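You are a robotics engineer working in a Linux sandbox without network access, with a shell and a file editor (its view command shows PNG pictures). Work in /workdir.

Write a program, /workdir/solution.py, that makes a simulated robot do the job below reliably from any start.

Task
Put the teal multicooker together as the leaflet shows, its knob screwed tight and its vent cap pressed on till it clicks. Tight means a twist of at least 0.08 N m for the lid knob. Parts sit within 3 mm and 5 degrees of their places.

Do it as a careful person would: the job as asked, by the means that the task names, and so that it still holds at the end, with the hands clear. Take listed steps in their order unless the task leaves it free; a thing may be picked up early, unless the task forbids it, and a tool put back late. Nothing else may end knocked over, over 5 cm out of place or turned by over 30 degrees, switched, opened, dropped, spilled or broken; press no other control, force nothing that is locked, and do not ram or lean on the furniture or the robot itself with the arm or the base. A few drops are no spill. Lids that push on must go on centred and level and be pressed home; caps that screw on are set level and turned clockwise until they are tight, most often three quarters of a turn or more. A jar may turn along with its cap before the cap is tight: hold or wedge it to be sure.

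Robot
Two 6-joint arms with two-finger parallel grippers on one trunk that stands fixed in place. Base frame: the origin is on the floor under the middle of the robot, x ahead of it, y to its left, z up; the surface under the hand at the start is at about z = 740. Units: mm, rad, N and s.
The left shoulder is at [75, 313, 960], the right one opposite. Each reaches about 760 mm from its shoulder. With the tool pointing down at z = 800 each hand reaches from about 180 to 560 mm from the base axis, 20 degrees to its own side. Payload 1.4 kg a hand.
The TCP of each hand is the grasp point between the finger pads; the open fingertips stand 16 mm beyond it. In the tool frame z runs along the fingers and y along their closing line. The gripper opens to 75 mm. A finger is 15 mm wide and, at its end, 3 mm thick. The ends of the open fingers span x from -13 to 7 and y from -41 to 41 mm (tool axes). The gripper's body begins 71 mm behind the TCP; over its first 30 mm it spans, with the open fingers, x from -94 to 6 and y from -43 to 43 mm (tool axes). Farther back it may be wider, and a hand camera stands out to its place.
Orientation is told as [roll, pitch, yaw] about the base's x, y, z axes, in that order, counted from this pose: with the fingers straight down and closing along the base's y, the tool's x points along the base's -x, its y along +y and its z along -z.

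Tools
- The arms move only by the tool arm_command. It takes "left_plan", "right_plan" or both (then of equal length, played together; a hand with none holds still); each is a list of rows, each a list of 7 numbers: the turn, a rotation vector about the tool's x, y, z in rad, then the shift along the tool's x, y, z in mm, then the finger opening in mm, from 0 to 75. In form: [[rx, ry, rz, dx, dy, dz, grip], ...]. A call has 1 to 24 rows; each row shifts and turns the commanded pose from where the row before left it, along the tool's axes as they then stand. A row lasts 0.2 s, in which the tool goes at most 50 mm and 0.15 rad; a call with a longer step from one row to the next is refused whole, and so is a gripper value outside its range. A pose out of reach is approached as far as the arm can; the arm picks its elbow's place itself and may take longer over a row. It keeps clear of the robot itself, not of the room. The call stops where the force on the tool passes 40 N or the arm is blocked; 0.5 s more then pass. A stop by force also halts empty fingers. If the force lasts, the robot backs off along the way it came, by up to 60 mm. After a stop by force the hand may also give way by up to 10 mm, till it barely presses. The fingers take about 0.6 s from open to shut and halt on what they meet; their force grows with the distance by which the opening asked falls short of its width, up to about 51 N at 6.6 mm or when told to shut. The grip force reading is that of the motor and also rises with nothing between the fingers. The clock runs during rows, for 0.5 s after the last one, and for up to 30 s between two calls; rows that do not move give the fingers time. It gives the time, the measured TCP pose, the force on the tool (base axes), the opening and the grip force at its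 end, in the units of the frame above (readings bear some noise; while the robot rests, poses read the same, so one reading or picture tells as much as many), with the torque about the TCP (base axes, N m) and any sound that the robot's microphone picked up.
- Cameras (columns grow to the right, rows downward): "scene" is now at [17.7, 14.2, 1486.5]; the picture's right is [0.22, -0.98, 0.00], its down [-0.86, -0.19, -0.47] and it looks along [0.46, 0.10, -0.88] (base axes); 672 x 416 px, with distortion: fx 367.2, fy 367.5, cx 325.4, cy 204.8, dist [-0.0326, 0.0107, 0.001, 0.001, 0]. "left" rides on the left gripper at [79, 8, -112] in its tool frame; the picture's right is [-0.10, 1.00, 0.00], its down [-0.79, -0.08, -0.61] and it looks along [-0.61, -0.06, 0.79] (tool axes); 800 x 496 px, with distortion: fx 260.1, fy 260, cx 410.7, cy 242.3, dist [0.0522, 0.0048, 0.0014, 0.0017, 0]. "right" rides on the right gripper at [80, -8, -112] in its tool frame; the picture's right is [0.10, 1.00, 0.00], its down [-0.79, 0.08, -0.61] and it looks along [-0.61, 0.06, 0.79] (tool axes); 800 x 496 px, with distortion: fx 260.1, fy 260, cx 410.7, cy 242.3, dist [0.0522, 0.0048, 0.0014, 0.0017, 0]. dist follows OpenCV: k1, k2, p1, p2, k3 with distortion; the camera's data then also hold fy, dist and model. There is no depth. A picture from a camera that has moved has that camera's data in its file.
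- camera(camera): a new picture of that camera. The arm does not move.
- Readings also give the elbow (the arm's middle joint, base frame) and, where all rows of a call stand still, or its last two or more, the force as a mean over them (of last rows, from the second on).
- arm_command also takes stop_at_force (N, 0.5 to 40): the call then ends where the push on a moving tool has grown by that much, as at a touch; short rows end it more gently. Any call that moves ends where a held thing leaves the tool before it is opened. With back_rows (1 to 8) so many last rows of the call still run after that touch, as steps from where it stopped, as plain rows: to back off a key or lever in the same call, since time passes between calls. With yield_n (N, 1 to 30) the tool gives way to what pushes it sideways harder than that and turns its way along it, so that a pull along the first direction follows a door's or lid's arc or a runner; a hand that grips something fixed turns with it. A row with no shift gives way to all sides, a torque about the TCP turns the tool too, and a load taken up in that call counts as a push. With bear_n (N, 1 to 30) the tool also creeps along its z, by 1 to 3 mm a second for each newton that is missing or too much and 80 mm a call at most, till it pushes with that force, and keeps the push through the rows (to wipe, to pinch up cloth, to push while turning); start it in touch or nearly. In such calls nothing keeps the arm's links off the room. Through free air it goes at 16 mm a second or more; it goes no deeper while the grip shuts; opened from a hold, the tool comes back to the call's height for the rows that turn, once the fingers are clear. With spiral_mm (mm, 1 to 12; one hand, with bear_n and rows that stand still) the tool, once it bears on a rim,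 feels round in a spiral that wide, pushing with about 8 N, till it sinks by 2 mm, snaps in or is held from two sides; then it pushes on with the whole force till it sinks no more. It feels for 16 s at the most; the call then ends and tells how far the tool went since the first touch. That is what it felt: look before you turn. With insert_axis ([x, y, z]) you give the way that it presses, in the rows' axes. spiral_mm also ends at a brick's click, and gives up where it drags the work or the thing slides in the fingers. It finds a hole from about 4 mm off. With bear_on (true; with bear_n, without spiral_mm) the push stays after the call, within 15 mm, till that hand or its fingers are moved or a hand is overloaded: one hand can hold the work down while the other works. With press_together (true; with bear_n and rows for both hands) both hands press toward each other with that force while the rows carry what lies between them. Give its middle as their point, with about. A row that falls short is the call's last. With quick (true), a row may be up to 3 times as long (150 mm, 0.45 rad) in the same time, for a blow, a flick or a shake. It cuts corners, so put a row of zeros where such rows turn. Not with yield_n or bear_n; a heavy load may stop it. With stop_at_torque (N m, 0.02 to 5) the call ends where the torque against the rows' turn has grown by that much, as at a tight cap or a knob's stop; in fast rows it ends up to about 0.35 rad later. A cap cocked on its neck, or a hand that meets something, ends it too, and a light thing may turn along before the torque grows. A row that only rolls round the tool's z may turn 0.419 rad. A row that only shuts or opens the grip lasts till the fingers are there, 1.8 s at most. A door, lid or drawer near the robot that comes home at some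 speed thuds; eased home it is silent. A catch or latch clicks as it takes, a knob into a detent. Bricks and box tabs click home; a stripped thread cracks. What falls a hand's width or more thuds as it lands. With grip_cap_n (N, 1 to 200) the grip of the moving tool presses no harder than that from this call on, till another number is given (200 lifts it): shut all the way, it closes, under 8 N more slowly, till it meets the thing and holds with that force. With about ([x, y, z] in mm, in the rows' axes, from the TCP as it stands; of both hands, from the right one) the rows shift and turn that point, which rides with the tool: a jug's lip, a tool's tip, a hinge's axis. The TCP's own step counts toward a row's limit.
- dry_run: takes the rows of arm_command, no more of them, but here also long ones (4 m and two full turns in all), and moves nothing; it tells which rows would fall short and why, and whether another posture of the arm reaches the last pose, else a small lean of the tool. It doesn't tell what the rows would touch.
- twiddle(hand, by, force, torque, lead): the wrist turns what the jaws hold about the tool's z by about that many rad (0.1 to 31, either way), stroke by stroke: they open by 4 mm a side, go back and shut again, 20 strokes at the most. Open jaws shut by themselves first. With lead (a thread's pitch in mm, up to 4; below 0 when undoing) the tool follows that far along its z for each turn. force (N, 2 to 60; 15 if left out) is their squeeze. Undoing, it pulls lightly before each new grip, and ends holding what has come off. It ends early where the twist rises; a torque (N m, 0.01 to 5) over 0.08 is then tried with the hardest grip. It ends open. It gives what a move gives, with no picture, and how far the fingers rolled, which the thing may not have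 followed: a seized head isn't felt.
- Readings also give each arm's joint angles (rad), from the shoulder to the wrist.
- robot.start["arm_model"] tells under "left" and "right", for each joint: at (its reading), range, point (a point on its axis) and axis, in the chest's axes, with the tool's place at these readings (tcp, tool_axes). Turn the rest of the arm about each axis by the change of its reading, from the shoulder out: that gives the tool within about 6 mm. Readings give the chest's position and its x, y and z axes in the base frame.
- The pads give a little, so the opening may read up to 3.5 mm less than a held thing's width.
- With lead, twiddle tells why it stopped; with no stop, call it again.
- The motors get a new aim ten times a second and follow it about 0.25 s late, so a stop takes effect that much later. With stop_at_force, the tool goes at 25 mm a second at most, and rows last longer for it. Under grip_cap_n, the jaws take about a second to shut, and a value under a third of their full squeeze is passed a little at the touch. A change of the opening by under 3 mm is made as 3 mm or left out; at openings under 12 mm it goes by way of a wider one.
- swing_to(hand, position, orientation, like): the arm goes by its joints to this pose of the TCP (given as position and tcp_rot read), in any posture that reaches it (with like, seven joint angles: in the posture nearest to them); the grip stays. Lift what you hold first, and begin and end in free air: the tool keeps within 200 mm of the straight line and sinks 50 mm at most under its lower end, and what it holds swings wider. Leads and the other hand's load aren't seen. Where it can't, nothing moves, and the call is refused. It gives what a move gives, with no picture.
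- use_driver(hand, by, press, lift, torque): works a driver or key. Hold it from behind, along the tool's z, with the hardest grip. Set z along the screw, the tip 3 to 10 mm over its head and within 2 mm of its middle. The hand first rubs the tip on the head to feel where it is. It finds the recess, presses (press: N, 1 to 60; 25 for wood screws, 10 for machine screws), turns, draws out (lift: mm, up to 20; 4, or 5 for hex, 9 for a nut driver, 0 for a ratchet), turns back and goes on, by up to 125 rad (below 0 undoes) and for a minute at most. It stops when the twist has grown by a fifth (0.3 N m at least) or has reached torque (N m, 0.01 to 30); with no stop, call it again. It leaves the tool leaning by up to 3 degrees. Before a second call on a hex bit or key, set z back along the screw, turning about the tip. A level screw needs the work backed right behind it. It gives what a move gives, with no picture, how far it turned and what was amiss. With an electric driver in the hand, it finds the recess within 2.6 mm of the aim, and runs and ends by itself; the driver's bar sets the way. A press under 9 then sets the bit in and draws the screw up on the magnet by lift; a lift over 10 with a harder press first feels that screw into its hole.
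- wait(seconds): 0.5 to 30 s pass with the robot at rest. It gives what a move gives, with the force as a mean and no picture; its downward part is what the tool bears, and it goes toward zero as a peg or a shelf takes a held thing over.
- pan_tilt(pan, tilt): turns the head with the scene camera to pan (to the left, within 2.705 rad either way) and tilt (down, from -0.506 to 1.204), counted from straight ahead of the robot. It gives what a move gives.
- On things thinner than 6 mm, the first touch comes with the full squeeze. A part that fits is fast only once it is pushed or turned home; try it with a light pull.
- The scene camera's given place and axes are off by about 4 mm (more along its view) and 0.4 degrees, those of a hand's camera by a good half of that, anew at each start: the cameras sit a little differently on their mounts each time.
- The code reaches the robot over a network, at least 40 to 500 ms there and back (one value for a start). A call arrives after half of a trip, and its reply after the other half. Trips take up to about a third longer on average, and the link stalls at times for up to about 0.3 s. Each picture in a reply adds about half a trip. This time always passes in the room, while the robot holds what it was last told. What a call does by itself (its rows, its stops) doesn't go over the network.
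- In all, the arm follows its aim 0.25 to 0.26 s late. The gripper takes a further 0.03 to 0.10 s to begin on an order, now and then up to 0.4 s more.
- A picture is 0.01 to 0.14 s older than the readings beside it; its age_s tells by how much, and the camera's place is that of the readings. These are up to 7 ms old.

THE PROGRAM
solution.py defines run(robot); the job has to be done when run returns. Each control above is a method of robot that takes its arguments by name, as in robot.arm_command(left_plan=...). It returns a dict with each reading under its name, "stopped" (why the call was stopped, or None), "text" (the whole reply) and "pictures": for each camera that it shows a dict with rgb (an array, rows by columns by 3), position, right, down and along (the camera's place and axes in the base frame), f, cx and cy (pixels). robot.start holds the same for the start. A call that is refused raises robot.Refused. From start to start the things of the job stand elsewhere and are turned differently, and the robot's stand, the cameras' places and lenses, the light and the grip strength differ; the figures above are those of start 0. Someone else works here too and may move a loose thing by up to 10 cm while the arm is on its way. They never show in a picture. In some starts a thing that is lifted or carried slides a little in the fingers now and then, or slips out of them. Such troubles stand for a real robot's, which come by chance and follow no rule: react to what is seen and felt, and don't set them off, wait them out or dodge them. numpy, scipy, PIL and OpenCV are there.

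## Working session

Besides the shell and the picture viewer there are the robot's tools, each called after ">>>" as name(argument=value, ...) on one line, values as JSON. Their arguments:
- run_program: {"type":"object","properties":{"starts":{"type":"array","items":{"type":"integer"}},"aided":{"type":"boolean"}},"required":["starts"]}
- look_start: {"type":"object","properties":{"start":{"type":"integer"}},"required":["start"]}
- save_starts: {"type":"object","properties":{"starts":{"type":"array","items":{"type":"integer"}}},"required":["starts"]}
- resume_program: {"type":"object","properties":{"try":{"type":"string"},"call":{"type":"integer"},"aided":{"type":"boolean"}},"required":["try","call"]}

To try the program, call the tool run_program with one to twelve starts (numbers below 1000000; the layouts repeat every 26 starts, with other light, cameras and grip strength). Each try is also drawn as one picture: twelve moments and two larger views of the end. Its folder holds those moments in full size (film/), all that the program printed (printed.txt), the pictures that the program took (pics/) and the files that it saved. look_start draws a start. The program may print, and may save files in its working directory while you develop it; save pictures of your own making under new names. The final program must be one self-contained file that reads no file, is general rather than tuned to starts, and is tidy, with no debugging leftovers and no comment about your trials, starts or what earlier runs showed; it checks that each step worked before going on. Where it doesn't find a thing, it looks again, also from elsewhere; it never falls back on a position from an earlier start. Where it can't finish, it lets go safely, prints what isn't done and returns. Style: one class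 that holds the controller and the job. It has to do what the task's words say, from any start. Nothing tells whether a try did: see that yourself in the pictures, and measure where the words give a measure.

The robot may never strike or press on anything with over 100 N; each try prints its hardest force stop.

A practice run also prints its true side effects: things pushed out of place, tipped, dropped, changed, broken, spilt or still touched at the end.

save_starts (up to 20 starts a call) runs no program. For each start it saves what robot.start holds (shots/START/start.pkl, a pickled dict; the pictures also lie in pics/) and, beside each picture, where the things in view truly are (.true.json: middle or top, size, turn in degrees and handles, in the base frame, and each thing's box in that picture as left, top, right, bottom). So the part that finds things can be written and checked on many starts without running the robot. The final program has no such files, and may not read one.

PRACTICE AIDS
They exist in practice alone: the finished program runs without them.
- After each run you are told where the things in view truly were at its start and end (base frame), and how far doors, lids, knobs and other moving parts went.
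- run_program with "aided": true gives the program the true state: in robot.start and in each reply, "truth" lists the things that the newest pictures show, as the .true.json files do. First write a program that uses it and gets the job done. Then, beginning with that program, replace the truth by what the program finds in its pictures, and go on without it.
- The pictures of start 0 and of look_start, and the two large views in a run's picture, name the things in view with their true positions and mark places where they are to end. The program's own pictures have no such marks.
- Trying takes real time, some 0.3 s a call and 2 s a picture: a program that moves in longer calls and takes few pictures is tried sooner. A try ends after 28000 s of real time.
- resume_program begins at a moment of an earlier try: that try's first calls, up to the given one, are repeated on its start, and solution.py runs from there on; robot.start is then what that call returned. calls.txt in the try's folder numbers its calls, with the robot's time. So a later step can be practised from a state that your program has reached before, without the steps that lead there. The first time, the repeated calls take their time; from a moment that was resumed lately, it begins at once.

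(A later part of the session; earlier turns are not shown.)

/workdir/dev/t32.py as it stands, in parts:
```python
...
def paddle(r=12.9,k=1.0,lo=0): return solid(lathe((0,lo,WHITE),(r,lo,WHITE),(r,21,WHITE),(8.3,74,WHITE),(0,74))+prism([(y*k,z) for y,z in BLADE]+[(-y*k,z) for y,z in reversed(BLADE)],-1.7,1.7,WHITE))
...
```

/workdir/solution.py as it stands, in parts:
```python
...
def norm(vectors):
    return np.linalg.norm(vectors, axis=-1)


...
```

```bash
cd /workdir; cat src/f_job.py
```

```text
    # -------------------------------------------------- taking and setting

    LOOKOUTS = [(heading, reach, roll) for reach, roll in ((250, 0), (300, 80), (300, -80)) for heading in (0, 45)]

    def missing(self):
        return [part for part in self.parts.values() if part.pose is None and not part.seated]

    def forget(self, part):
        """Drops the part's estimate. What is seated on it comes back with it."""
        load = self.load_of(part)
        part.riders = [(rider, invert(part.pose) @ rider.pose) for rider in load[1:]]
        part.last, part.seated, self.searched = part.pose, False, False
        for lost in load:
            lost.pose = None

    def survey(self, *needed):
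        """Looks over the table from the head and, for parts that it misses, from the hands."""
        for arm in self.arms.values():
            self.park(arm)
        view = self.look("scene")
        for name, share in view.shares.items():
            if share is not None and share < 0.5 and not self.parts[name].seated:
                self.forget(self.parts[name])
        self.find_parts(view)
        for (heading, reach, roll), (arm, inward) in itertools.product(self.LOOKOUTS, zip(self.arms.values(), (-1, 1))):
            if not self.missing() or self.searched and all(part.pose is not None for part in needed):
                break
            axes = turn((0, -7 * DEG, 0)) @ turn(inward * roll * DEG * UP) @ FINGERS_DOWN
            lookout = frame((reach, 0, TABLE_Z + 250), axes)
            joints = self.joints_to_reach(arm, upright(arm.base * [1, 1, 0], inward * heading * DEG) @ lookout)
            easy = not arm.held and self.strain(arm, joints) < 4
            if easy and self.gaps_to_room(*self.balls_of(arm, joints, arm.gap)) > 15:
                self.travel(arm, joints)
                self.find_parts(self.look(arm.hand))
        self.searched = True
        for part in needed:
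            if part.pose is None:
                part.enough, part.refuted = max(part.enough - 0.04, 0.35), []
                raise Setback(f"the {part.name} can't be found")

    def grasp(self, move, hover=None):
        """Closes the fingers on the part. False if it turns out to stand otherwise than was planned for."""
        if not np.isfinite(move.cost):
            raise Setback(f"no hand reaches the {move.part.name}")
        part, arm, grasps = move.part, move.arm, self.grasps_of(move.part)
        grip, grasp, planned = grasps.grips[move.grasp[1]], grasps.tools[move.grasp], part.pose
        rises = [hover, 0.0] if hover else [self.hover_of(part), self.hover_of(part) - 24, 0.0]
        arm.opening = grip.opening
        self.travel(arm, self.joints_to_reach(arm, shifted(planned @ grasp, rises[0] * UP)))
        for rise in rises:
            if rise < rises[0]:
                self.settle(arm, shifted(part.pose @ grasp, rise * UP), 1.5)
            view = self.look(arm.hand, part, *[self.parts["lid"]] * (part.seated and part.name in LID_WITH))
            if view.shares[part.name] is not None and view.shares[part.name] < part.enough:
                self.doubt(move)
            if norm(twist_of(invert(planned) @ part.pose)[3:]) > 12 * DEG:
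                self.back_off(arm, rises[0] - rise)
                return False
        self.settle(arm, part.pose @ grasp, 1.0)
        self.grip(arm, part, grip)
        return True

    def doubt(self, move):
        """The part didn't show where it was expected: it was moved, it is badly lit, or the arm is misjudged."""
        part = move.part
        part.enough = max(part.enough - 0.07, 0.35)
        self.blame(move, False, 2.0)
        self.doubt_arm(move.arm, 0.7)
        if not part.seated:
            part.refuted.append(part.pose[:2, 3])
            self.forget(part)
        raise Setback(f"the {part.name} isn't where it was")

    def blame(self, move, setting, surcharge):
        """Makes the move's arm and tilt dearer for taking its part, or for seating it."""
        alike = np.abs(self.TILTS - self.TILTS[move.grasp[1] % len(self.TILTS)]) < 12 * DEG
        move.part.failures[move.arm.hand, setting] += surcharge * alike

    def take(self, move):
        """Grasps the part and lifts it. False if that has to be planned anew, as when it has slid in the fingers."""
        part, arm = move.part, move.arm
        if part.holder:
            return True
        if not self.grasp(move):
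            return False
        arm.push, part.seated, place, held = WEIGHTS.get(part.name, 0.0), False, self.place_of(part), part.pose
        lifted = shifted(self.tool(arm), self.lift_of(part) * UP)
        for _ in range(3):
            if not self.slide(arm, lifted) or abs(self.miss(arm, lifted)[2]) < 4:
                break
        self.watch(arm)
        slid = norm(carry(part.pose @ invert(held), [PAD]) - PAD) > 6 or abs(arm.gap - arm.width) > 3
        if slid and place[2, 3] < TABLE_Z + 10:
            self.set_down(arm, upright((*place[:2, 3], TABLE_Z), yaw_of(place)))
        return bool(part.holder)

    def back_off(self, arm, height):
        """Lifts the hand straight up, as far as the arm reaches."""
        path = self.joints_to_reach(arm, frame(np.outer(np.linspace(0, height, 5)[1:], UP)) @ self.tool(arm))
        low, high = self.limits_of(arm)
        self.drive(arm, [arm.joints, *path[((path > low) & (path < high)).all(1)]], 12.0)

    def grip(self, arm, part, grip):
        self.set_fingers(arm, 0)
        if not grip.width - 4 < arm.gap < grip.width + 4.5 or arm.gap < 1:
            self.set_fingers(arm, grip.opening)
            self.loosen(part, 4.0)
            raise Setback(f"the grasp on the {part.name} missed")
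        self.hand_over(part, arm)
        arm.width, part.fallen = arm.gap, False
        across = np.r_[part.pose[1, :3], 0, 0, 0]
        self.cover[np.ix_(part.rows, part.rows)] += np.outer(across, across)
        self.loosen(part, 0.3, tilt=0.5 * DEG, yaw=3 * DEG, rise=0.3)
        if part.name in ("cup", "paddle"):
            self.square_in_hand(part)
        self.watch(arm)

    def square_in_hand(self, part):
        """Takes it as given that the pads have turned the part till its flat sides lie on them."""
        self.reframe(part, upright((0, 0, 0), wrap(np.arctan2(part.pose[1, 1], part.pose[1, 0]), part.period)))
        closing = part.pose[1, :3]
        face, information = closing.round(), np.zeros((6, 6))
        information[3:, 3:] = np.diag(face == 0) / (0.15 * DEG) ** 2
        self.update(np.eye(len(self.cover))[part.rows], information,
                    information @ np.r_[0, 0, 0, np.cross(face, closing)], np.zeros((6, 6)))

    def watch(self, arm, *others):
        """Measures anew how the part sits in the hand."""
        return self.look(arm.hand, arm.held, *others)

    def tool_for(self, arm, pose):
        """The TCP's pose that has the held part at this pose; a round part keeps its turn."""
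        part = arm.held
        yaw = wrap(yaw_of(self.place_of(part)) - yaw_of(pose))
        yaw = round(yaw / part.period) * part.period if part.period else yaw
        return pose @ upright((0, 0, 0), yaw) @ invert(part.pose)

    def height_over(self, part, place):
        """How far the highest side of the part's foot stands over a place."""
        foot = part.shape.corners[part.shape.corners[:, 2] < part.shape.corners[:, 2].min() + 1] * [1, 1, 0]
        return carry(self.place_of(part), foot)[:, 2].max() - place[2, 3]

    def lower(self, arm, place, height, step, learn=False):
        """Lowers the held part in steps, on the line over its place, to this height or till it is held up."""
        wanted = self.place_of(arm.held)[2, 3] - place[2, 3]
        while height < wanted > self.height_over(arm.held, place) - 8:
            wanted = max(wanted - step, height)
            self.slide(arm, self.tool_for(arm, shifted(place, wanted * UP)), 6.0, learn)

    def carry_to(self, move, place):
        """Carries the held part to a place, turned as the move has it."""
        tool = place @ upright((0, 0, 0), move.yaw) @ invert(move.part.pose)
        self.travel(move.arm, self.joints_to_reach(move.arm, tool))
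        self.allow(move.part, 4 * self.slack_of(move.part))

    def stand_down(self, move):
        """Carries the held part to its spot on the table and stands it there."""
        self.carry_to(move, shifted(move.spot, 20 * UP))
        self.watch(move.arm)
        self.set_down(move.arm, move.spot @ upright((0, 0, 0), move.yaw))

    def set_down(self, arm, spot):
        part = arm.held
        self.settle(arm, self.tool_for(arm, shifted(spot, 8 * UP)), 3.0)
        self.lower(arm, spot, -6.0, 4.0)
        self.release(arm)
        self.put(part, upright((*part.pose[:2, 3], TABLE_Z), yaw_of(part.pose)), 4.0, yaw=3 * DEG)
        self.back_off(arm, self.hover_of(part) - 10)
        self.look(arm.hand, part)

    def insert(self, move):
        """Brings the held part into the rim or onto the pin that takes it; where it is held up, tries beside."""
        part, arm, seat, cooker = move.part, move.arm, SEATS[move.part.name], self.parts["cooker"]
        around = (cooker, self.parts[seat.under])
        self.blame(move, True, 7.0)
        outward = 0.12 * (self.seat_of(part) - cooker.pose)[:3, 3] * [1, 1, 0]
        self.carry_to(move, shifted(self.seat_of(part), outward + (seat.entry + 20) * UP))
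        shares = self.watch(arm, *around).shares
        if max(shares[other.name] or 0 for other in around) < 0.45:
            raise Setback(f"the {seat.under} isn't where it was")
        for attempt in range(6):
            aside = 1.1 * np.sqrt(max(attempt - 1, 0)) * np.array([np.cos(2.4 * attempt), np.sin(2.4 * attempt), 0])
            arm.push = WEIGHTS.get(part.name, 0.0)
            self.settle(arm, self.tool_for(arm, shifted(self.seat_of(part), aside + (seat.entry + 8) * UP)), 2.0)
            self.watch(arm, *around)
            if self.enter(arm, shifted(self.seat_of(part), aside)):
                part.proud = seat.proud
                self.leave_seated(arm)
                return
        arm.push = WEIGHTS.get(part.name, 0.0)
        self.loosen(self.parts[seat.under], 1.5, yaw=3 * DEG)
        self.parts["lid"].aimed &= part.name != "cap"
        self.back_off(arm, self.lift_of(part))
        self.stand_down(self.plan(part, direct=False))
        raise Setback(f"the {part.name} didn't go in")

    def enter(self, arm, place):
        """Lowers the held part from over its seat. False where it is held up on the way. In the cooker's own
        sockets a part can be wiggled without slipping off, and it sinks the last bit by itself."""
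        part, seat = arm.held, SEATS[arm.held.name]
        socket = seat.under == "cooker"
        self.lower(arm, place, seat.entry + 3, 3.0, learn=True)
        self.settle(arm, self.tool_for(arm, shifted(place, (seat.entry + 2.5) * UP)), 0.6, 9)
        inside = max(seat.entry - 7, 2.5)
        self.lower(arm, place, inside, 10.0)
        if self.height_over(part, place) > seat.entry - 3.5:
            self.bear_down(arm, self.tool_for(arm, shifted(place, inside * UP)), 2.0)
        if socket:
            self.wiggle(arm, place, seat.entry - 3.5, (6, 9, 11, 13, 15))
        if self.height_over(part, place) > seat.entry - 2.5:
            return False
        arm.push = 0.0
        if part.name in ("rack", "basket"):
            self.lower(arm, place, 5.0, 20.0, learn=True)
            self.watch(arm, self.parts["cooker"], self.parts[seat.under])
            self.settle(arm, self.tool_for(arm, shifted(self.seat_of(part), 1.8 * UP)), 0.6, 8)
            return self.height_over(part, self.seat_of(part)) < 5
        self.lower(arm, place, seat.proud - 5, 15.0)
        if self.height_over(part, place) > seat.proud + 1.5:
            self.bear_down(arm, self.tool_for(arm, shifted(place, (seat.proud - 5) * UP)), 2.5)
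        if socket:
            self.wiggle(arm, place, 4.0, (6, 9, 11))
        self.bear_down(arm, self.tool(arm), 0.0)
        self.watch(arm, self.parts["cooker"])
        return self.height_over(part, self.seat_of(part)) < seat.proud + (5.5 if socket else 3)

    def wiggle(self, arm, place, height, radii):
        """Bears lightly on the held part and leads the command round in circles, till the part is below this height.
        The joints' friction takes up some 6 mm of each radius."""
        part, angles = arm.held, np.linspace(0, 2.5 * np.pi, 16)
        loop = np.vstack([np.c_[np.cos(angles), np.sin(angles), np.zeros(16)], np.zeros(3)])
        for radius in radii:
            if self.height_over(part, place) < height:
                return
            tool = self.tool_for(arm, shifted(place, (self.place_of(part) - place)[2, 3] * UP - 1.5 * UP))
            arm.push = -3.0
            self.drive(arm, self.joints_to_reach(arm, frame(radius * loop) @ tool), 4.0)

    def release(self, arm):
        """Eases the arm's push and opens the fingers."""
        self.bear_down(arm, self.tool(arm), 0.0)
        self.set_fingers(arm, max(arm.width + 13, 18))
        self.hand_over(arm.held, None)

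    def leave_seated(self, arm, rise=None):
        """Lets go of the part on its seat, and checks from above that it stays there."""
        part, seat = arm.held, SEATS[arm.held.name]
        self.release(arm)
        self.loosen(self.parts[seat.under], 0.5 * (seat.under != "cooker"))
        self.loosen(part, 2.0 if part.name == "rack" else 1.0, tilt=3 * DEG, yaw=1.5 * DEG, rise=3.0)
        self.rest(part)
        part.seated = True
        self.back_off(arm, rise or self.hover_of(part) - 10)
        view = self.look(arm.hand, self.parts["cooker"], self.parts[seat.under], part)
        self.check_seat(view, part)

    def check_seat(self, view, part):
        """Makes sure that no pose off its seat fits the part's picture clearly better."""
        if view.shares[part.name] is not None and view.shares[part.name] < 0.7:
            spread = np.diag([4, 4, 6, 7 * DEG, 7 * DEG, 3 * DEG * bool(part.period)]) ** 2
            fit = self.best_fit(view, part, self.cover_in_view(view, part)[1] + spread, 4)
            if fit and fit.share > max(0.6, view.shares[part.name] + 0.15):
                self.put(part, fit.pose, 2.0, tilt=2 * DEG, yaw=2 * DEG, rise=2.0)
                height = fit.pose[2, 3] - self.seat_of(part)[2, 3]
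                if tilt_of(fit.pose) > 3 * DEG or height > SEATS[part.name].proud + 2.5:
                    part.seated = False
                    raise Setback(f"the {part.name} isn't down in its place")
            elif view.shares[part.name] < 0.3:
                self.forget(part)
                raise Setback(f"the {part.name} didn't stay in its place")

    def bear_down(self, arm, tool, force):
        """Pushes the held part down with this force, the TCP being at about this pose."""
        arm.push = -force
        return self.slide(arm, tool, 8.0, learn=False)

    # ------------------------------------------------------------- the job
    # Each step is repeated till it returns True.

    def stand_cooker(self):
        """Stands the cooker where the arms reach all its seats."""
        cooker = self.parts["cooker"]
        self.survey(cooker)
        move = self.plan_stand()
        if move.spot is not None and self.take(move):
            self.stand_down(move)
        return move.spot is None

    def install(self, part):
        """Makes the next move that brings the part to its seat."""
        self.survey(self.parts["cooker"], part)
        if part.seated and (part.name != "rack" or self.centred(part)):
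            return True
        move = self.plan(part)
        if self.take(move):
            self.heard = ""
            move = self.plan(move.part, direct=move.part is part)
            if move.spot is not None:
                self.stand_down(move)
            else:
                self.insert(move)
        return False

    def centred(self, part, turned=0.0):
        """Whether the part is near enough to the cooker's axis. The demand is eased each time that it fails."""
        near = norm((part.pose - self.parts["cooker"].pose)[:2, 3]) + turned < part.play
        part.play = part.play if near else min(part.play + 0.25, 2.8)
        return near

    def press_cap(self):
        """Presses the cap down, harder and harder, till it clicks."""
        cap = self.parts["cap"]
        if not cap.seated:
            self.install(cap)
            return False
        move = self.plan_press(cap.pose, self.bodies_but(cap))
        if not self.clicked() and self.grasp(move, hover=25):
            arm, tool = move.arm, self.tool(move.arm)
            for force in np.arange(4, min(self.hardest_push(arm, arm.joints), self.CAP_PUSH) + 1, 2.5):
                if self.clicked() or not self.bear_down(arm, tool, force):
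                    break
            self.bear_down(arm, tool, 0.0)
            self.leave_seated(arm)
        if self.clicked():
            self.merge(cap)
        return cap.merged

    def merge(self, part):
        part.pose, part.merged, self.parts["lid"].shape = None, True, LID_WITH[part.name]

    def clicked(self):
        return "snap" in self.heard or "click" in self.heard

    def screw_knob(self):
        """Gives the knob a stroke. It is tight once the lid goes along, though that is pressed hard on its seat."""
        knob, lid = self.parts["knob"], self.parts["lid"]
        if not knob.seated:
            self.install(knob)
            return False
        longest = min(round(24 * knob.proud / KNOB_PITCH) + 3, 11)
        move = self.plan_stroke(knob, upright(knob.pose[:3, 3], yaw_of(knob.pose)), self.bodies_but(knob),
                                range(-longest, -2))
        if not self.grasp(move, hover=25):
            return False
        arm, before, was_seen = move.arm, yaw_of(lid.pose), lid.aimed
        place = upright(self.place_of(knob)[:3, 3], yaw_of(self.place_of(knob)))
        self.bear_down(arm, self.tool(arm), self.KNOB_PUSH)
        tools = place @ upright((0, 0, 0), np.linspace(0, move.yaw, 16)) @ invert(knob.pose)
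        if not self.drive(arm, self.joints_to_reach(arm, tools), 22.0, learn=False):
            raise Setback("the stroke on the knob was stopped")
        lid.aimed, knob.proud = False, max(knob.proud + KNOB_PITCH * move.yaw / (2 * np.pi), 0)
        self.leave_seated(arm, 25)
        down = knob.pose[2, 3] - self.seat_of(knob)[2, 3] < 2
        if was_seen and lid.aimed and down and wrap(yaw_of(lid.pose) - before) < -12 * DEG:
            self.merge(knob)
            lid.grips = LID_BY_KNOB
        return knob.merged

    def square_lid(self):
        """Eases the lid up by its knob and sets it centred, with its vent to the round holder."""
        lid, basket, cooker = (self.parts[name] for name in ("lid", "basket", "cooker"))
        if not lid.seated:
            self.install(lid)
            return False
        angle, aside = wrap(yaw_of(cooker.pose) - yaw_of(lid.pose)), (basket.pose - cooker.pose)[:3, 3] * [1, 1, 0]
        if lid.aimed and self.centred(lid, VENT_X * abs(angle)) and norm(aside) < 2.6:
            return True
        steps = int(np.clip(round(angle / (15 * DEG)), -11, 11))
        move = self.plan_stroke(lid, lid.pose, self.bodies_but(lid), {steps, int(steps / 2) or steps})
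        if not self.grasp(move, hover=25):
            return False
        arm, start = move.arm, self.place_of(lid)
        angle = wrap(yaw_of(cooker.pose) - yaw_of(start))
        angle = angle if abs(angle - move.yaw) < 12 * DEG else move.yaw
        middle = self.seat_of(lid)[:3, 3] * UP + cooker.pose[:3, 3] * [1, 1, 0] - 0.3 * aside
        arm.push = WEIGHTS["lid"]
        for share in np.linspace(0, 1, int(abs(angle) / (40 * DEG)) + 2):
            tool = upright(middle + 2 * UP, yaw_of(start) + share * angle) @ invert(lid.pose)
            self.slide(arm, tool)
        self.settle(arm, tool, 0.5, 10)
        arm.push, lid.aimed = 0.0, False
        self.leave_seated(arm)
        return False

    def steps(self):
        """The job's steps in the leaflet's order, each with the words for it."""
        yield "standing the cooker within reach", self.stand_cooker
        for name in SEATS:
            yield f"putting the {name} in its place", partial(self.install, self.parts[name])
            if name == "cap":
                yield "pressing the cap on", self.press_cap
            if name == "knob":
                yield "screwing the knob tight", self.screw_knob
                yield "setting the lid straight", self.square_lid
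        yield "checking the whole", self.check_all

    def check_all(self):
        """Looks the whole over with the hands clear, and sets right what has shifted."""
        self.survey(self.parts["cooker"])
        self.parts["lid"].play = 3.2
        return all(self.install(self.parts[name]) for name in ("cup", "paddle")) and self.square_lid()

    def recover(self):
        """Lifts the hands out of whatever they are in, and doubts what was learnt about the arms."""
        for arm in self.arms.values():
            if np.abs(arm.joints - self.PARKED).max() > 0.1:
                arm.bias = np.zeros(6)
                if arm.held and arm.held.seated:
                    self.release(arm)
                arm.push = WEIGHTS.get(arm.held.name, 0.0) if arm.held else 0.0
                self.back_off(arm, self.lift_of(arm.held) if arm.held else 30)
                self.doubt_arm(arm, 0.2)

    def complete(self, step):
        """Repeats a step till it is done. False if that takes too many rounds or setbacks."""
        setbacks, shaken = 0, False
        for _ in range(24):
            try:
                if shaken:
                    self.recover()
                shaken = False
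                if step():
                    return True
            except (Setback, ValueError) as setback:
                print(f"Setback: {setback}.")
                setbacks, shaken = setbacks + 1, True
                if setbacks > 6:
                    break
        return False

    def empty_hands(self):
        """Stands what a hand still holds on the table, and lifts both arms away."""
        for arm in self.arms.values():
            if arm.held:
                taking = self.taking_costs(arm.held)
                move = self.plan_relay(arm.held, taking, np.zeros_like(taking))
                if not np.isfinite(move.cost):
                    raise Setback(f"there is no room for the {arm.held.name}")
                self.stand_down(move)
            self.park(arm)
        return True

    def run(self):
        for hand in HANDS:
            self.measure_fingers(self.make_view(hand, self.robot.start["pictures"][hand]))
        self.call("pan_tilt", pan=0.05, tilt=1.0)
        steps = list(self.steps())
        while steps and self.complete(steps[0][1]):
            steps.pop(0)
        self.complete(self.empty_hands)
        print("Not done: " + ", ".join(words for words, _ in steps) + "." if steps else "The multicooker is together.")
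```

```bash
cd /workdir; ./mk.sh src/z_run.py; cp solution.py final_v3.py; grep -n "open(\|pickle\|truth\|np.load\|imwrite" solution.py | head; tail -8 solution.py; cat dev/sum.sh; ls dev | tr '\n' ' '
```

```text
1982 solution.py
        while steps and self.complete(steps[0][1]):
            steps.pop(0)
        self.complete(self.empty_hands)
        print("Not done: " + ", ".join(words for words, _ in steps) + "." if steps else "The multicooker is together.")


def run(robot):
    Assembler(robot).run()
#!/bin/bash
# sum.sh run-number: setbacks and end check of each start
for d in /workdir/runs/$1_start*; do echo "== $(basename $d) $(wc -l < $d/calls.txt) calls, $(grep -c STAND $d/trace.txt) stands"; grep -hE "RECOVER|END|TEXT" $d/trace.txt | grep -v "heard: snap" | sed -E 's/ +/ /g' | cut -c1-${2:-170} | head -${3:-12}; tail -1 $d/printed.txt | grep -v together | cut -c1-100; done
base.py cams.pkl cams2.pkl crop.py dbg.py ed.py events.py f1.py f2.py fit.py g.json ins.py lib.py load.py mos.py moves.py p1.py p10.py p11.py p12.py p13.py p14.py p15.py p16.py p2.py p3.py p4.py p5.py p6.py p7.py p8.py p9.py rec.py refine.py resume.py s1.py s2.py s3.py shares.py show.py slips.py src_038 src_042 src_044 src_lying sum.sh t1.py t10.py t11.py t12.py t13.py t14.py t15.py t16.py t17.py t18.py t19.py t2.py t20.py t21.py t22.py t23.py t24.py t25.py t26.py t27.py t28.py t29.py t3.py t30.py t31.py t32.py t33.py t34.py t35.py t36.py t37.py t38.py t39.py t4.py t40.py t41.py t42.py t43.py t5.py t50.py t51.py t52.py t53.py t54.py t55.py t56.py t57.py t58.py t6.py t7.py t8.py t9.py tr.sh ts.sh 
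```

>>> run_program(starts=[3001,3002,3003,3004,3005,3006,3007,3008,3009,3010,3011,3012], aided=false)

```text
start 3001: the program ran to its end; ended at 775 s after 506 calls; force stops 0; side effects: none; picture: runs/045_start3001/film.png
truly, at the start (base frame, mm): mini multicooker middle [413.0, 140.0, 792.0], turned -153.0 degrees; inner pot middle [348.0, 365.0, 782.0], turned -81.0 degrees; steam rack middle [558.0, -87.0, 765.0], turned -82.0 degrees; steamer basket middle [538.0, 365.0, 763.0], turned -83.0 degrees; steel lid middle [300.0, -151.0, 763.0], turned -161.0 degrees; drip cup middle [597.0, 194.0, 766.0], turned 25.0 degrees; rice paddle middle [469.0, 482.0, 807.0], turned -148.0 degrees; vent cap middle [523.0, -233.0, 749.0], turned -154.0 degrees; lid knob middle [447.0, -51.0, 755.0], turned 1.0 degrees
truly, at the end (base frame, mm): mini multicooker middle [353.0, 107.0, 792.0], turned -75.0 degrees; inner pot middle [355.0, 107.0, 822.0], turned -144.0 degrees; steamer basket middle [355.0, 108.0, 870.0], turned -122.0 degrees; steel lid middle [354.0, 109.0, 909.0], turned -75.0 degrees; drip cup middle [328.0, 208.0, 801.0], turned 16.0 degrees; rice paddle middle [382.0, 8.0, 842.0], turned -80.0 degrees; vent cap middle [365.0, 67.0, 913.0], turned -109.0 degrees; lid knob middle [354.0, 109.0, 935.0], turned -18.0 degrees
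Setback: the cap isn't where it was.
The multicooker is together.

start 3002: the program ran to its end; ended at 993 s after 517 calls; force stops 0; side effects: none; picture: runs/045_start3002/film.png
truly, at the start (base frame, mm): mini multicooker middle [465.0, 29.0, 792.0], turned -174.0 degrees; inner pot middle [374.0, 329.0, 782.0], turned -106.0 degrees; steam rack middle [582.0, -163.0, 765.0], turned -93.0 degrees; steamer basket middle [595.0, 373.0, 763.0], turned 96.0 degrees; steel lid middle [399.0, -275.0, 763.0], turned -65.0 degrees; drip cup middle [413.0, 493.0, 766.0], turned -76.0 degrees; rice paddle middle [570.0, 201.0, 807.0], turned 10.0 degrees; vent cap middle [523.0, -264.0, 749.0], turned -171.0 degrees; lid knob middle [491.0, -411.0, 755.0], turned 75.0 degrees
truly, at the end (base frame, mm): mini multicooker middle [361.0, 83.0, 792.0], turned -60.0 degrees; inner pot middle [362.0, 85.0, 822.0], turned -136.0 degrees; steamer basket middle [362.0, 84.0, 870.0], turned 20.0 degrees; steel lid middle [363.0, 84.0, 909.0], turned -61.0 degrees; drip cup middle [312.0, 175.0, 801.0], turned -151.0 degrees; rice paddle middle [415.0, -6.0, 842.0], turned 119.0 degrees; vent cap middle [384.0, 46.0, 913.0], turned -111.0 degrees; lid knob middle [363.0, 84.0, 935.0], turned 140.0 degrees
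The multicooker is together.

start 3003: the program ran to its end; ended at 762 s after 500 calls; force stops 0; side effects: none; picture: runs/045_start3003/film.png
truly, at the start (base frame, mm): mini multicooker middle [446.0, 135.0, 792.0], turned 22.0 degrees; inner pot middle [319.0, 357.0, 782.0], turned 98.0 degrees; steam rack middle [547.0, -131.0, 765.0], turned -97.0 degrees; steamer basket middle [554.0, 383.0, 763.0], turned -86.0 degrees; steel lid middle [375.0, -187.0, 763.0], turned -155.0 degrees; drip cup middle [272.0, 496.0, 766.0], turned 152.0 degrees; rice paddle middle [432.0, 450.0, 807.0], turned -84.0 degrees; vent cap middle [503.0, -291.0, 749.0], turned 79.0 degrees; lid knob middle [411.0, -43.0, 755.0], turned -107.0 degrees
truly, at the end (base frame, mm): mini multicooker middle [363.0, 139.0, 792.0], turned -76.0 degrees; inner pot middle [365.0, 139.0, 822.0], turned 1.0 degrees; steamer basket middle [365.0, 139.0, 870.0], turned -123.0 degrees; steel lid middle [366.0, 139.0, 909.0], turned -74.0 degrees; drip cup middle [340.0, 240.0, 801.0], turned 15.0 degrees; rice paddle middle [392.0, 40.0, 842.0], turned -75.0 degrees; vent cap middle [378.0, 98.0, 913.0], turned 137.0 degrees; lid knob middle [366.0, 139.0, 935.0], turned -107.0 degrees
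The multicooker is together.

start 3004: the program ran to its end; ended at 827 s after 528 calls; force stops 0; side effects: none; picture: runs/045_start3004/film.png
truly, at the start (base frame, mm): mini multicooker middle [418.0, 103.0, 792.0], turned -90.0 degrees; inner pot middle [345.0, 392.0, 782.0], turned 46.0 degrees; steam rack middle [554.0, -111.0, 765.0], turned 73.0 degrees; steamer basket middle [529.0, 336.0, 763.0], turned -97.0 degrees; steel lid middle [309.0, -158.0, 763.0], turned -8.0 degrees; drip cup middle [558.0, 505.0, 766.0], turned -98.0 degrees; rice paddle middle [492.0, 490.0, 807.0], turned 53.0 degrees; vent cap middle [286.0, -274.0, 749.0], turned 46.0 degrees; lid knob middle [424.0, -92.0, 755.0], turned 114.0 degrees
truly, at the end (base frame, mm): mini multicooker middle [418.0, 103.0, 792.0], turned -90.0 degrees; inner pot middle [420.0, 102.0, 822.0], turned -38.0 degrees; steamer basket middle [420.0, 103.0, 870.0], turned -134.0 degrees; steel lid middle [419.0, 104.0, 909.0], turned -91.0 degrees; drip cup middle [421.0, 206.0, 801.0], turned 180.0 degrees; rice paddle middle [421.0, -2.0, 842.0], turned 90.0 degrees; vent cap middle [419.0, 61.0, 913.0], turned -165.0 degrees; lid knob middle [419.0, 104.0, 935.0], turned 129.0 degrees
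Setback: the cap isn't where it was.
The multicooker is together.

start 3005: the program ran to its end; ended at 765 s after 513 calls; force stops 0; side effects: none; picture: runs/045_start3005/film.png
truly, at the start (base frame, mm): mini multicooker middle [365.0, 81.0, 792.0], turned 29.0 degrees; inner pot middle [331.0, 441.0, 782.0], turned -14.0 degrees; steam rack middle [424.0, -164.0, 765.0], turned -91.0 degrees; steamer basket middle [549.0, 300.0, 763.0], turned -88.0 degrees; steel lid middle [431.0, -337.0, 763.0], turned 107.0 degrees; drip cup middle [456.0, 418.0, 766.0], turned -44.0 degrees; rice paddle middle [549.0, 419.0, 807.0], turned 67.0 degrees; vent cap middle [563.0, -297.0, 749.0], turned 6.0 degrees; lid knob middle [560.0, -13.0, 755.0], turned 78.0 degrees
truly, at the end (base frame, mm): mini multicooker middle [351.0, 165.0, 792.0], turned -76.0 degrees; inner pot middle [352.0, 167.0, 822.0], turned -91.0 degrees; steamer basket middle [352.0, 165.0, 870.0], turned -93.0 degrees; steel lid middle [353.0, 166.0, 909.0], turned -76.0 degrees; drip cup middle [328.0, 266.0, 801.0], turned -76.0 degrees; rice paddle middle [380.0, 65.0, 842.0], turned 104.0 degrees; vent cap middle [363.0, 124.0, 913.0], turned 53.0 degrees; lid knob middle [353.0, 166.0, 935.0], turned 97.0 degrees
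Setback: the lid slipped out of the fingers.
The multicooker is together.

start 3006: the program ran to its end; ended at 792 s after 534 calls; force stops 0; side effects: none; picture: runs/045_start3006/film.png
truly, at the start (base frame, mm): mini multicooker middle [410.0, 86.0, 792.0], turned 2.0 degrees; inner pot middle [303.0, 286.0, 782.0], turned 104.0 degrees; steam rack middle [547.0, -178.0, 765.0], turned -80.0 degrees; steamer basket middle [497.0, 325.0, 763.0], turned -24.0 degrees; steel lid middle [379.0, -166.0, 763.0], turned -13.0 degrees; drip cup middle [519.0, 461.0, 766.0], turned -102.0 degrees; rice paddle middle [589.0, 477.0, 807.0], turned -148.0 degrees; vent cap middle [511.0, -77.0, 749.0], turned -77.0 degrees; lid knob middle [407.0, -288.0, 755.0], turned -119.0 degrees; rice cooker cord middle [604.0, 738.0, 922.0]
truly, at the end (base frame, mm): mini multicooker middle [326.0, 42.0, 792.0], turned -106.0 degrees; inner pot middle [328.0, 40.0, 822.0], turned 117.0 degrees; steamer basket middle [327.0, 41.0, 870.0], turned -93.0 degrees; steel lid middle [326.0, 42.0, 909.0], turned -106.0 degrees; drip cup middle [356.0, 141.0, 801.0], turned 164.0 degrees; rice paddle middle [301.0, -59.0, 842.0], turned -107.0 degrees; vent cap middle [314.0, 1.0, 913.0], turned -32.0 degrees; lid knob middle [326.0, 42.0, 935.0], turned -74.0 degrees
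Setback: the rack isn't where it was.
The multicooker is together.

start 3007: the program ran to its end; ended at 797 s after 503 calls; force stops 0; side effects: none; picture: runs/045_start3007/film.png
truly, at the start (base frame, mm): mini multicooker middle [438.0, 77.0, 792.0], turned 136.0 degrees; inner pot middle [367.0, 316.0, 782.0], turned -91.0 degrees; steam rack middle [538.0, -172.0, 765.0], turned -88.0 degrees; steamer basket middle [550.0, 347.0, 763.0], turned -125.0 degrees; steel lid middle [369.0, -274.0, 763.0], turned -167.0 degrees; drip cup middle [350.0, 515.0, 766.0], turned 150.0 degrees; rice paddle middle [286.0, 446.0, 807.0], turned -67.0 degrees; vent cap middle [410.0, -106.0, 749.0], turned -83.0 degrees; lid knob middle [508.0, -348.0, 755.0], turned -112.0 degrees; rice cooker cord middle [604.0, 738.0, 922.0]
truly, at the end (base frame, mm): mini multicooker middle [335.0, 45.0, 792.0], turned 75.0 degrees; inner pot middle [334.0, 47.0, 822.0], turned -122.0 degrees; steamer basket middle [333.0, 47.0, 870.0], turned 147.0 degrees; steel lid middle [332.0, 47.0, 909.0], turned 75.0 degrees; drip cup middle [305.0, -54.0, 801.0], turned 75.0 degrees; rice paddle middle [360.0, 146.0, 842.0], turned -105.0 degrees; vent cap middle [343.0, 89.0, 913.0], turned -53.0 degrees; lid knob middle [332.0, 47.0, 935.0], turned -68.0 degrees
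The multicooker is together.

start 3008: the program ran to its end; ended at 801 s after 505 calls; force stops 0; side effects: none; picture: runs/045_start3008/film.png
truly, at the start (base frame, mm): mini multicooker middle [447.0, -30.0, 792.0], turned -90.0 degrees; inner pot middle [336.0, 217.0, 782.0], turned 89.0 degrees; steam rack middle [510.0, -266.0, 765.0], turned -118.0 degrees; steamer basket middle [529.0, 239.0, 763.0], turned 84.0 degrees; steel lid middle [321.0, -361.0, 763.0], turned -1.0 degrees; drip cup middle [306.0, 363.0, 766.0], turned 134.0 degrees; rice paddle middle [452.0, 358.0, 807.0], turned -148.0 degrees; vent cap middle [604.0, -63.0, 749.0], turned 110.0 degrees; lid knob middle [443.0, -428.0, 755.0], turned -56.0 degrees
truly, at the end (base frame, mm): mini multicooker middle [328.0, -39.0, 792.0], turned -135.0 degrees; inner pot middle [328.0, -41.0, 822.0], turned 89.0 degrees; steamer basket middle [328.0, -40.0, 870.0], turned 31.0 degrees; steel lid middle [328.0, -41.0, 909.0], turned -134.0 degrees; drip cup middle [402.0, 33.0, 801.0], turned -45.0 degrees; rice paddle middle [257.0, -115.0, 842.0], turned -134.0 degrees; vent cap middle [298.0, -72.0, 913.0], turned 154.0 degrees; lid knob middle [328.0, -41.0, 935.0], turned 4.0 degrees
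Setback: the lid slipped out of the fingers.
The multicooker is together.

start 3009: the program ran to its end; ended at 914 s after 567 calls; force stops 0; side effects: none; picture: runs/045_start3009/film.png
truly, at the start (base frame, mm): mini multicooker middle [484.0, 159.0, 792.0], turned 10.0 degrees; inner pot middle [344.0, 375.0, 782.0], turned 4.0 degrees; steam rack middle [535.0, -143.0, 765.0], turned -104.0 degrees; steamer basket middle [543.0, 422.0, 763.0], turned 14.0 degrees; steel lid middle [363.0, -63.0, 763.0], turned -166.0 degrees; drip cup middle [560.0, 551.0, 766.0], turned 10.0 degrees; rice paddle middle [356.0, 557.0, 807.0], turned -50.0 degrees; vent cap middle [410.0, -197.0, 749.0], turned -147.0 degrees; lid knob middle [418.0, -253.0, 755.0], turned 53.0 degrees
truly, at the end (base frame, mm): mini multicooker middle [390.0, 161.0, 792.0], turned -76.0 degrees; inner pot middle [391.0, 161.0, 822.0], turned -91.0 degrees; steamer basket middle [392.0, 161.0, 870.0], turned -17.0 degrees; steel lid middle [392.0, 163.0, 909.0], turned -76.0 degrees; drip cup middle [367.0, 262.0, 801.0], turned -167.0 degrees; rice paddle middle [417.0, 61.0, 842.0], turned -76.0 degrees; vent cap middle [402.0, 121.0, 913.0], turned -118.0 degrees; lid knob middle [392.0, 163.0, 935.0], turned 112.0 degrees
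Setback: the rack isn't where it was.
Setback: the rack isn't where it was.
Setback: the cup isn't where it was.
The multicooker is together.

start 3010: the program ran to its end; ended at 1028 s after 517 calls; force stops 0; side effects: none; picture: runs/045_start3010/film.png
truly, at the start (base frame, mm): mini multicooker middle [458.0, 129.0, 792.0], turned -165.0 degrees; inner pot middle [303.0, 395.0, 782.0], turned 166.0 degrees; steam rack middle [525.0, -85.0, 765.0], turned -81.0 degrees; steamer basket middle [540.0, 355.0, 763.0], turned -90.0 degrees; steel lid middle [367.0, -125.0, 763.0], turned 97.0 degrees; drip cup middle [423.0, 401.0, 766.0], turned 45.0 degrees; rice paddle middle [436.0, 307.0, 807.0], turned -8.0 degrees; vent cap middle [506.0, -243.0, 749.0], turned 67.0 degrees; lid knob middle [347.0, -273.0, 755.0], turned -12.0 degrees
truly, at the end (base frame, mm): mini multicooker middle [335.0, 135.0, 792.0], turned 89.0 degrees; inner pot middle [332.0, 134.0, 822.0], turned 71.0 degrees; steamer basket middle [333.0, 135.0, 870.0], turned -147.0 degrees; steel lid middle [333.0, 136.0, 909.0], turned 90.0 degrees; drip cup middle [332.0, 32.0, 801.0], turned 89.0 degrees; rice paddle middle [334.0, 240.0, 842.0], turned -91.0 degrees; vent cap middle [333.0, 179.0, 913.0], turned 110.0 degrees; lid knob middle [333.0, 136.0, 935.0], turned 2.0 degrees
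The multicooker is together.

start 3011: the program ran to its end; ended at 880 s after 540 calls; force stops 0; side effects: none; picture: runs/045_start3011/film.png
truly, at the start (base frame, mm): mini multicooker middle [474.0, 72.0, 792.0], turned -3.0 degrees; inner pot middle [382.0, 261.0, 782.0], turned 11.0 degrees; steam rack middle [611.0, -210.0, 765.0], turned -84.0 degrees; steamer basket middle [560.0, 304.0, 763.0], turned -88.0 degrees; steel lid middle [426.0, -198.0, 763.0], turned -55.0 degrees; drip cup middle [376.0, 453.0, 766.0], turned -157.0 degrees; rice paddle middle [495.0, 418.0, 807.0], turned -124.0 degrees; vent cap middle [561.0, -83.0, 749.0], turned 52.0 degrees; lid knob middle [503.0, -332.0, 755.0], turned -17.0 degrees
truly, at the end (base frame, mm): mini multicooker middle [371.0, 25.0, 792.0], turned -120.0 degrees; inner pot middle [375.0, 23.0, 822.0], turned -23.0 degrees; steamer basket middle [374.0, 24.0, 870.0], turned -132.0 degrees; steel lid middle [373.0, 25.0, 909.0], turned -120.0 degrees; drip cup middle [425.0, 114.0, 801.0], turned 60.0 degrees; rice paddle middle [322.0, -66.0, 842.0], turned -120.0 degrees; vent cap middle [351.0, -13.0, 913.0], turned 97.0 degrees; lid knob middle [373.0, 25.0, 935.0], turned 27.0 degrees
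Setback: the pot isn't where it was.
The multicooker is together.

start 3012: the program ran to its end; ended at 784 s after 518 calls; force stops 0; side effects: none; picture: runs/045_start3012/film.png
truly, at the start (base frame, mm): mini multicooker middle [457.0, 68.0, 792.0], turned -162.0 degrees; inner pot middle [365.0, 326.0, 782.0], turned -138.0 degrees; steam rack middle [536.0, -161.0, 765.0], turned -174.0 degrees; steamer basket middle [541.0, 317.0, 763.0], turned -89.0 degrees; steel lid middle [323.0, -141.0, 763.0], turned 173.0 degrees; drip cup middle [584.0, 461.0, 766.0], turned 157.0 degrees; rice paddle middle [504.0, 443.0, 807.0], turned -20.0 degrees; vent cap middle [441.0, -234.0, 749.0], turned 173.0 degrees; lid knob middle [596.0, -317.0, 755.0], turned -10.0 degrees; rice cooker plug middle [524.0, 720.0, 963.0], turned 90.0 degrees
truly, at the end (base frame, mm): mini multicooker middle [353.0, 101.0, 792.0], turned -77.0 degrees; inner pot middle [354.0, 101.0, 822.0], turned -155.0 degrees; steamer basket middle [354.0, 100.0, 870.0], turned -112.0 degrees; steel lid middle [355.0, 101.0, 909.0], turned -77.0 degrees; drip cup middle [331.0, 202.0, 801.0], turned 13.0 degrees; rice paddle middle [380.0, 1.0, 842.0], turned -77.0 degrees; vent cap middle [364.0, 59.0, 913.0], turned -142.0 degrees; lid knob middle [355.0, 101.0, 935.0], turned 49.0 degrees
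Setback: the cup isn't where it was.
The multicooker is together.
```

```bash
cd /workdir; ls runs/045_start3001; cmp solution.py final_v3.py && echo same; cat > dev/ends045.py <<'EOF'
import numpy as np
# start: cooker(x,y,yaw), pot, basket, lid(x,y,yaw), cup(x,y,yaw), paddle(x,y,yaw), cap, knob
D={
3001:[(353,107,-75),(355,107),(355,108),(354,109,-75),(328,208,16),(382,8,-80),(365,67),(354,109)],
3002:[(361,83,-60),(362,85),(362,84),(363,84,-61),(312,175,-151),(415,-6,119),(384,46),(363,84)],
3003:[(363,139,-76),(365,139),(365,139),(366,139,-74),(340,240,15),(392,40,-75),(378,98),(366,139)],
3004:[(418,103,-90),(420,102),(420,103),(419,104,-91),(421,206,180),(421,-2,90),(419,61),(419,104)],
3005:[(351,165,-76),(352,167),(352,165),(353,166,-76),(328,266,-76),(380,65,104),(363,124),(353,166)],
3006:[(326,42,-106),(328,40),(327,41),(326,42,-106),(356,141,164),(301,-59,-107),(314,1),(326,42)],
3007:[(335,45,75),(334,47),(333,47),(332,47,75),(305,-54,75),(360,146,-105),(343,89),(332,47)],
3008:[(328,-39,-135),(328,-41),(328,-40),(328,-41,-134),(402,33,-45),(257,-115,-134),(298,-72),(328,-41)],
3009:[(390,161,-76),(391,161),(392,161),(392,163,-76),(367,262,-167),(417,61,-76),(402,121),(392,163)],
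3010:[(335,135,89),(332,134),(333,135),(333,136,90),(332,32,89),(334,240,-91),(333,179),(333,136)],
3011:[(371,25,-120),(375,23),(374,24),(373,25,-120),(425,114,60),(322,-66,-120),(351,-13),(373,25)],
3012:[(353,101,-77),(354,101),(354,100),(355,101,-77),(331,202,13),(380,1,-77),(364,59),(355,101)],
}
w=lambda a,p:(a+p/2)%p-p/2
for s,(c,pot,bas,lid,cup,pad,cap,knob) in D.items():
    a=np.radians(c[2]); ex=np.array([np.cos(a),np.sin(a)]); ey=np.array([-ex[1],ex[0]])
    o=np.array(c[:2])+2.5*ey
    n=lambda p,q:np.linalg.norm(np.array(p[:2])-q)
    print(s,"pot %.1f basket %.1f lid %.1f/%+d cap %.1f knob %.1f cup %.1f/%+d paddle %.1f/%+d"%(n(pot,o),n(bas,o),n(lid,o),w(lid[2]-c[2],360),n(cap,o+43.1*ex),n(knob,o),n(cup,o-104*ex),w(cup[2]-c[2],90),n(pad,o+104*ex),w(pad[2]-c[2],180)))
EOF
python3 dev/ends045.py
```

```text
calls.txt
film
film.png
pics
printed.txt
solution.py
same
3001 pot 0.8 basket 0.5 lid 2.0/+0 cap 1.9 knob 2.0 cup 0.5/+1 paddle 0.9/-5
3002 pot 1.4 basket 1.2 lid 0.3/-1 cap 1.2 knob 0.3 cup 1.1/-1 paddle 0.2/-1
3003 pot 0.7 basket 0.7 lid 0.8/+2 cap 2.2 knob 0.8 cup 0.6/+1 paddle 1.9/+1
3004 pot 1.1 basket 0.5 lid 1.8/-1 cap 1.9 knob 1.8 cup 1.1/+0 paddle 1.1/+0
3005 pot 2.0 basket 1.5 lid 0.6/+0 cap 0.9 knob 0.6 cup 0.6/+0 paddle 1.4/+0
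3006 pot 1.4 basket 1.4 lid 2.5/+0 cap 2.8 knob 2.5 cup 1.1/+0 paddle 1.3/-1
3007 pot 2.0 basket 1.4 lid 1.5/+0 cap 1.9 knob 1.5 cup 1.0/+0 paddle 0.5/+0
3008 pot 1.8 basket 1.9 lid 1.8/+1 cap 1.5 knob 1.8 cup 1.3/+0 paddle 1.0/+1
3009 pot 1.5 basket 0.7 lid 1.5/+0 cap 1.5 knob 1.5 cup 0.6/-1 paddle 0.7/+0
3010 pot 1.2 basket 0.5 lid 1.1/+1 cap 0.9 knob 1.1 cup 1.6/+0 paddle 1.0/+0
3011 pot 2.0 basket 0.9 lid 1.3/+0 cap 0.8 knob 1.3 cup 0.2/+0 paddle 0.9/+0
3012 pot 1.5 basket 2.1 lid 0.7/+0 cap 1.3 knob 0.7 cup 1.4/+0 paddle 1.4/+0
```

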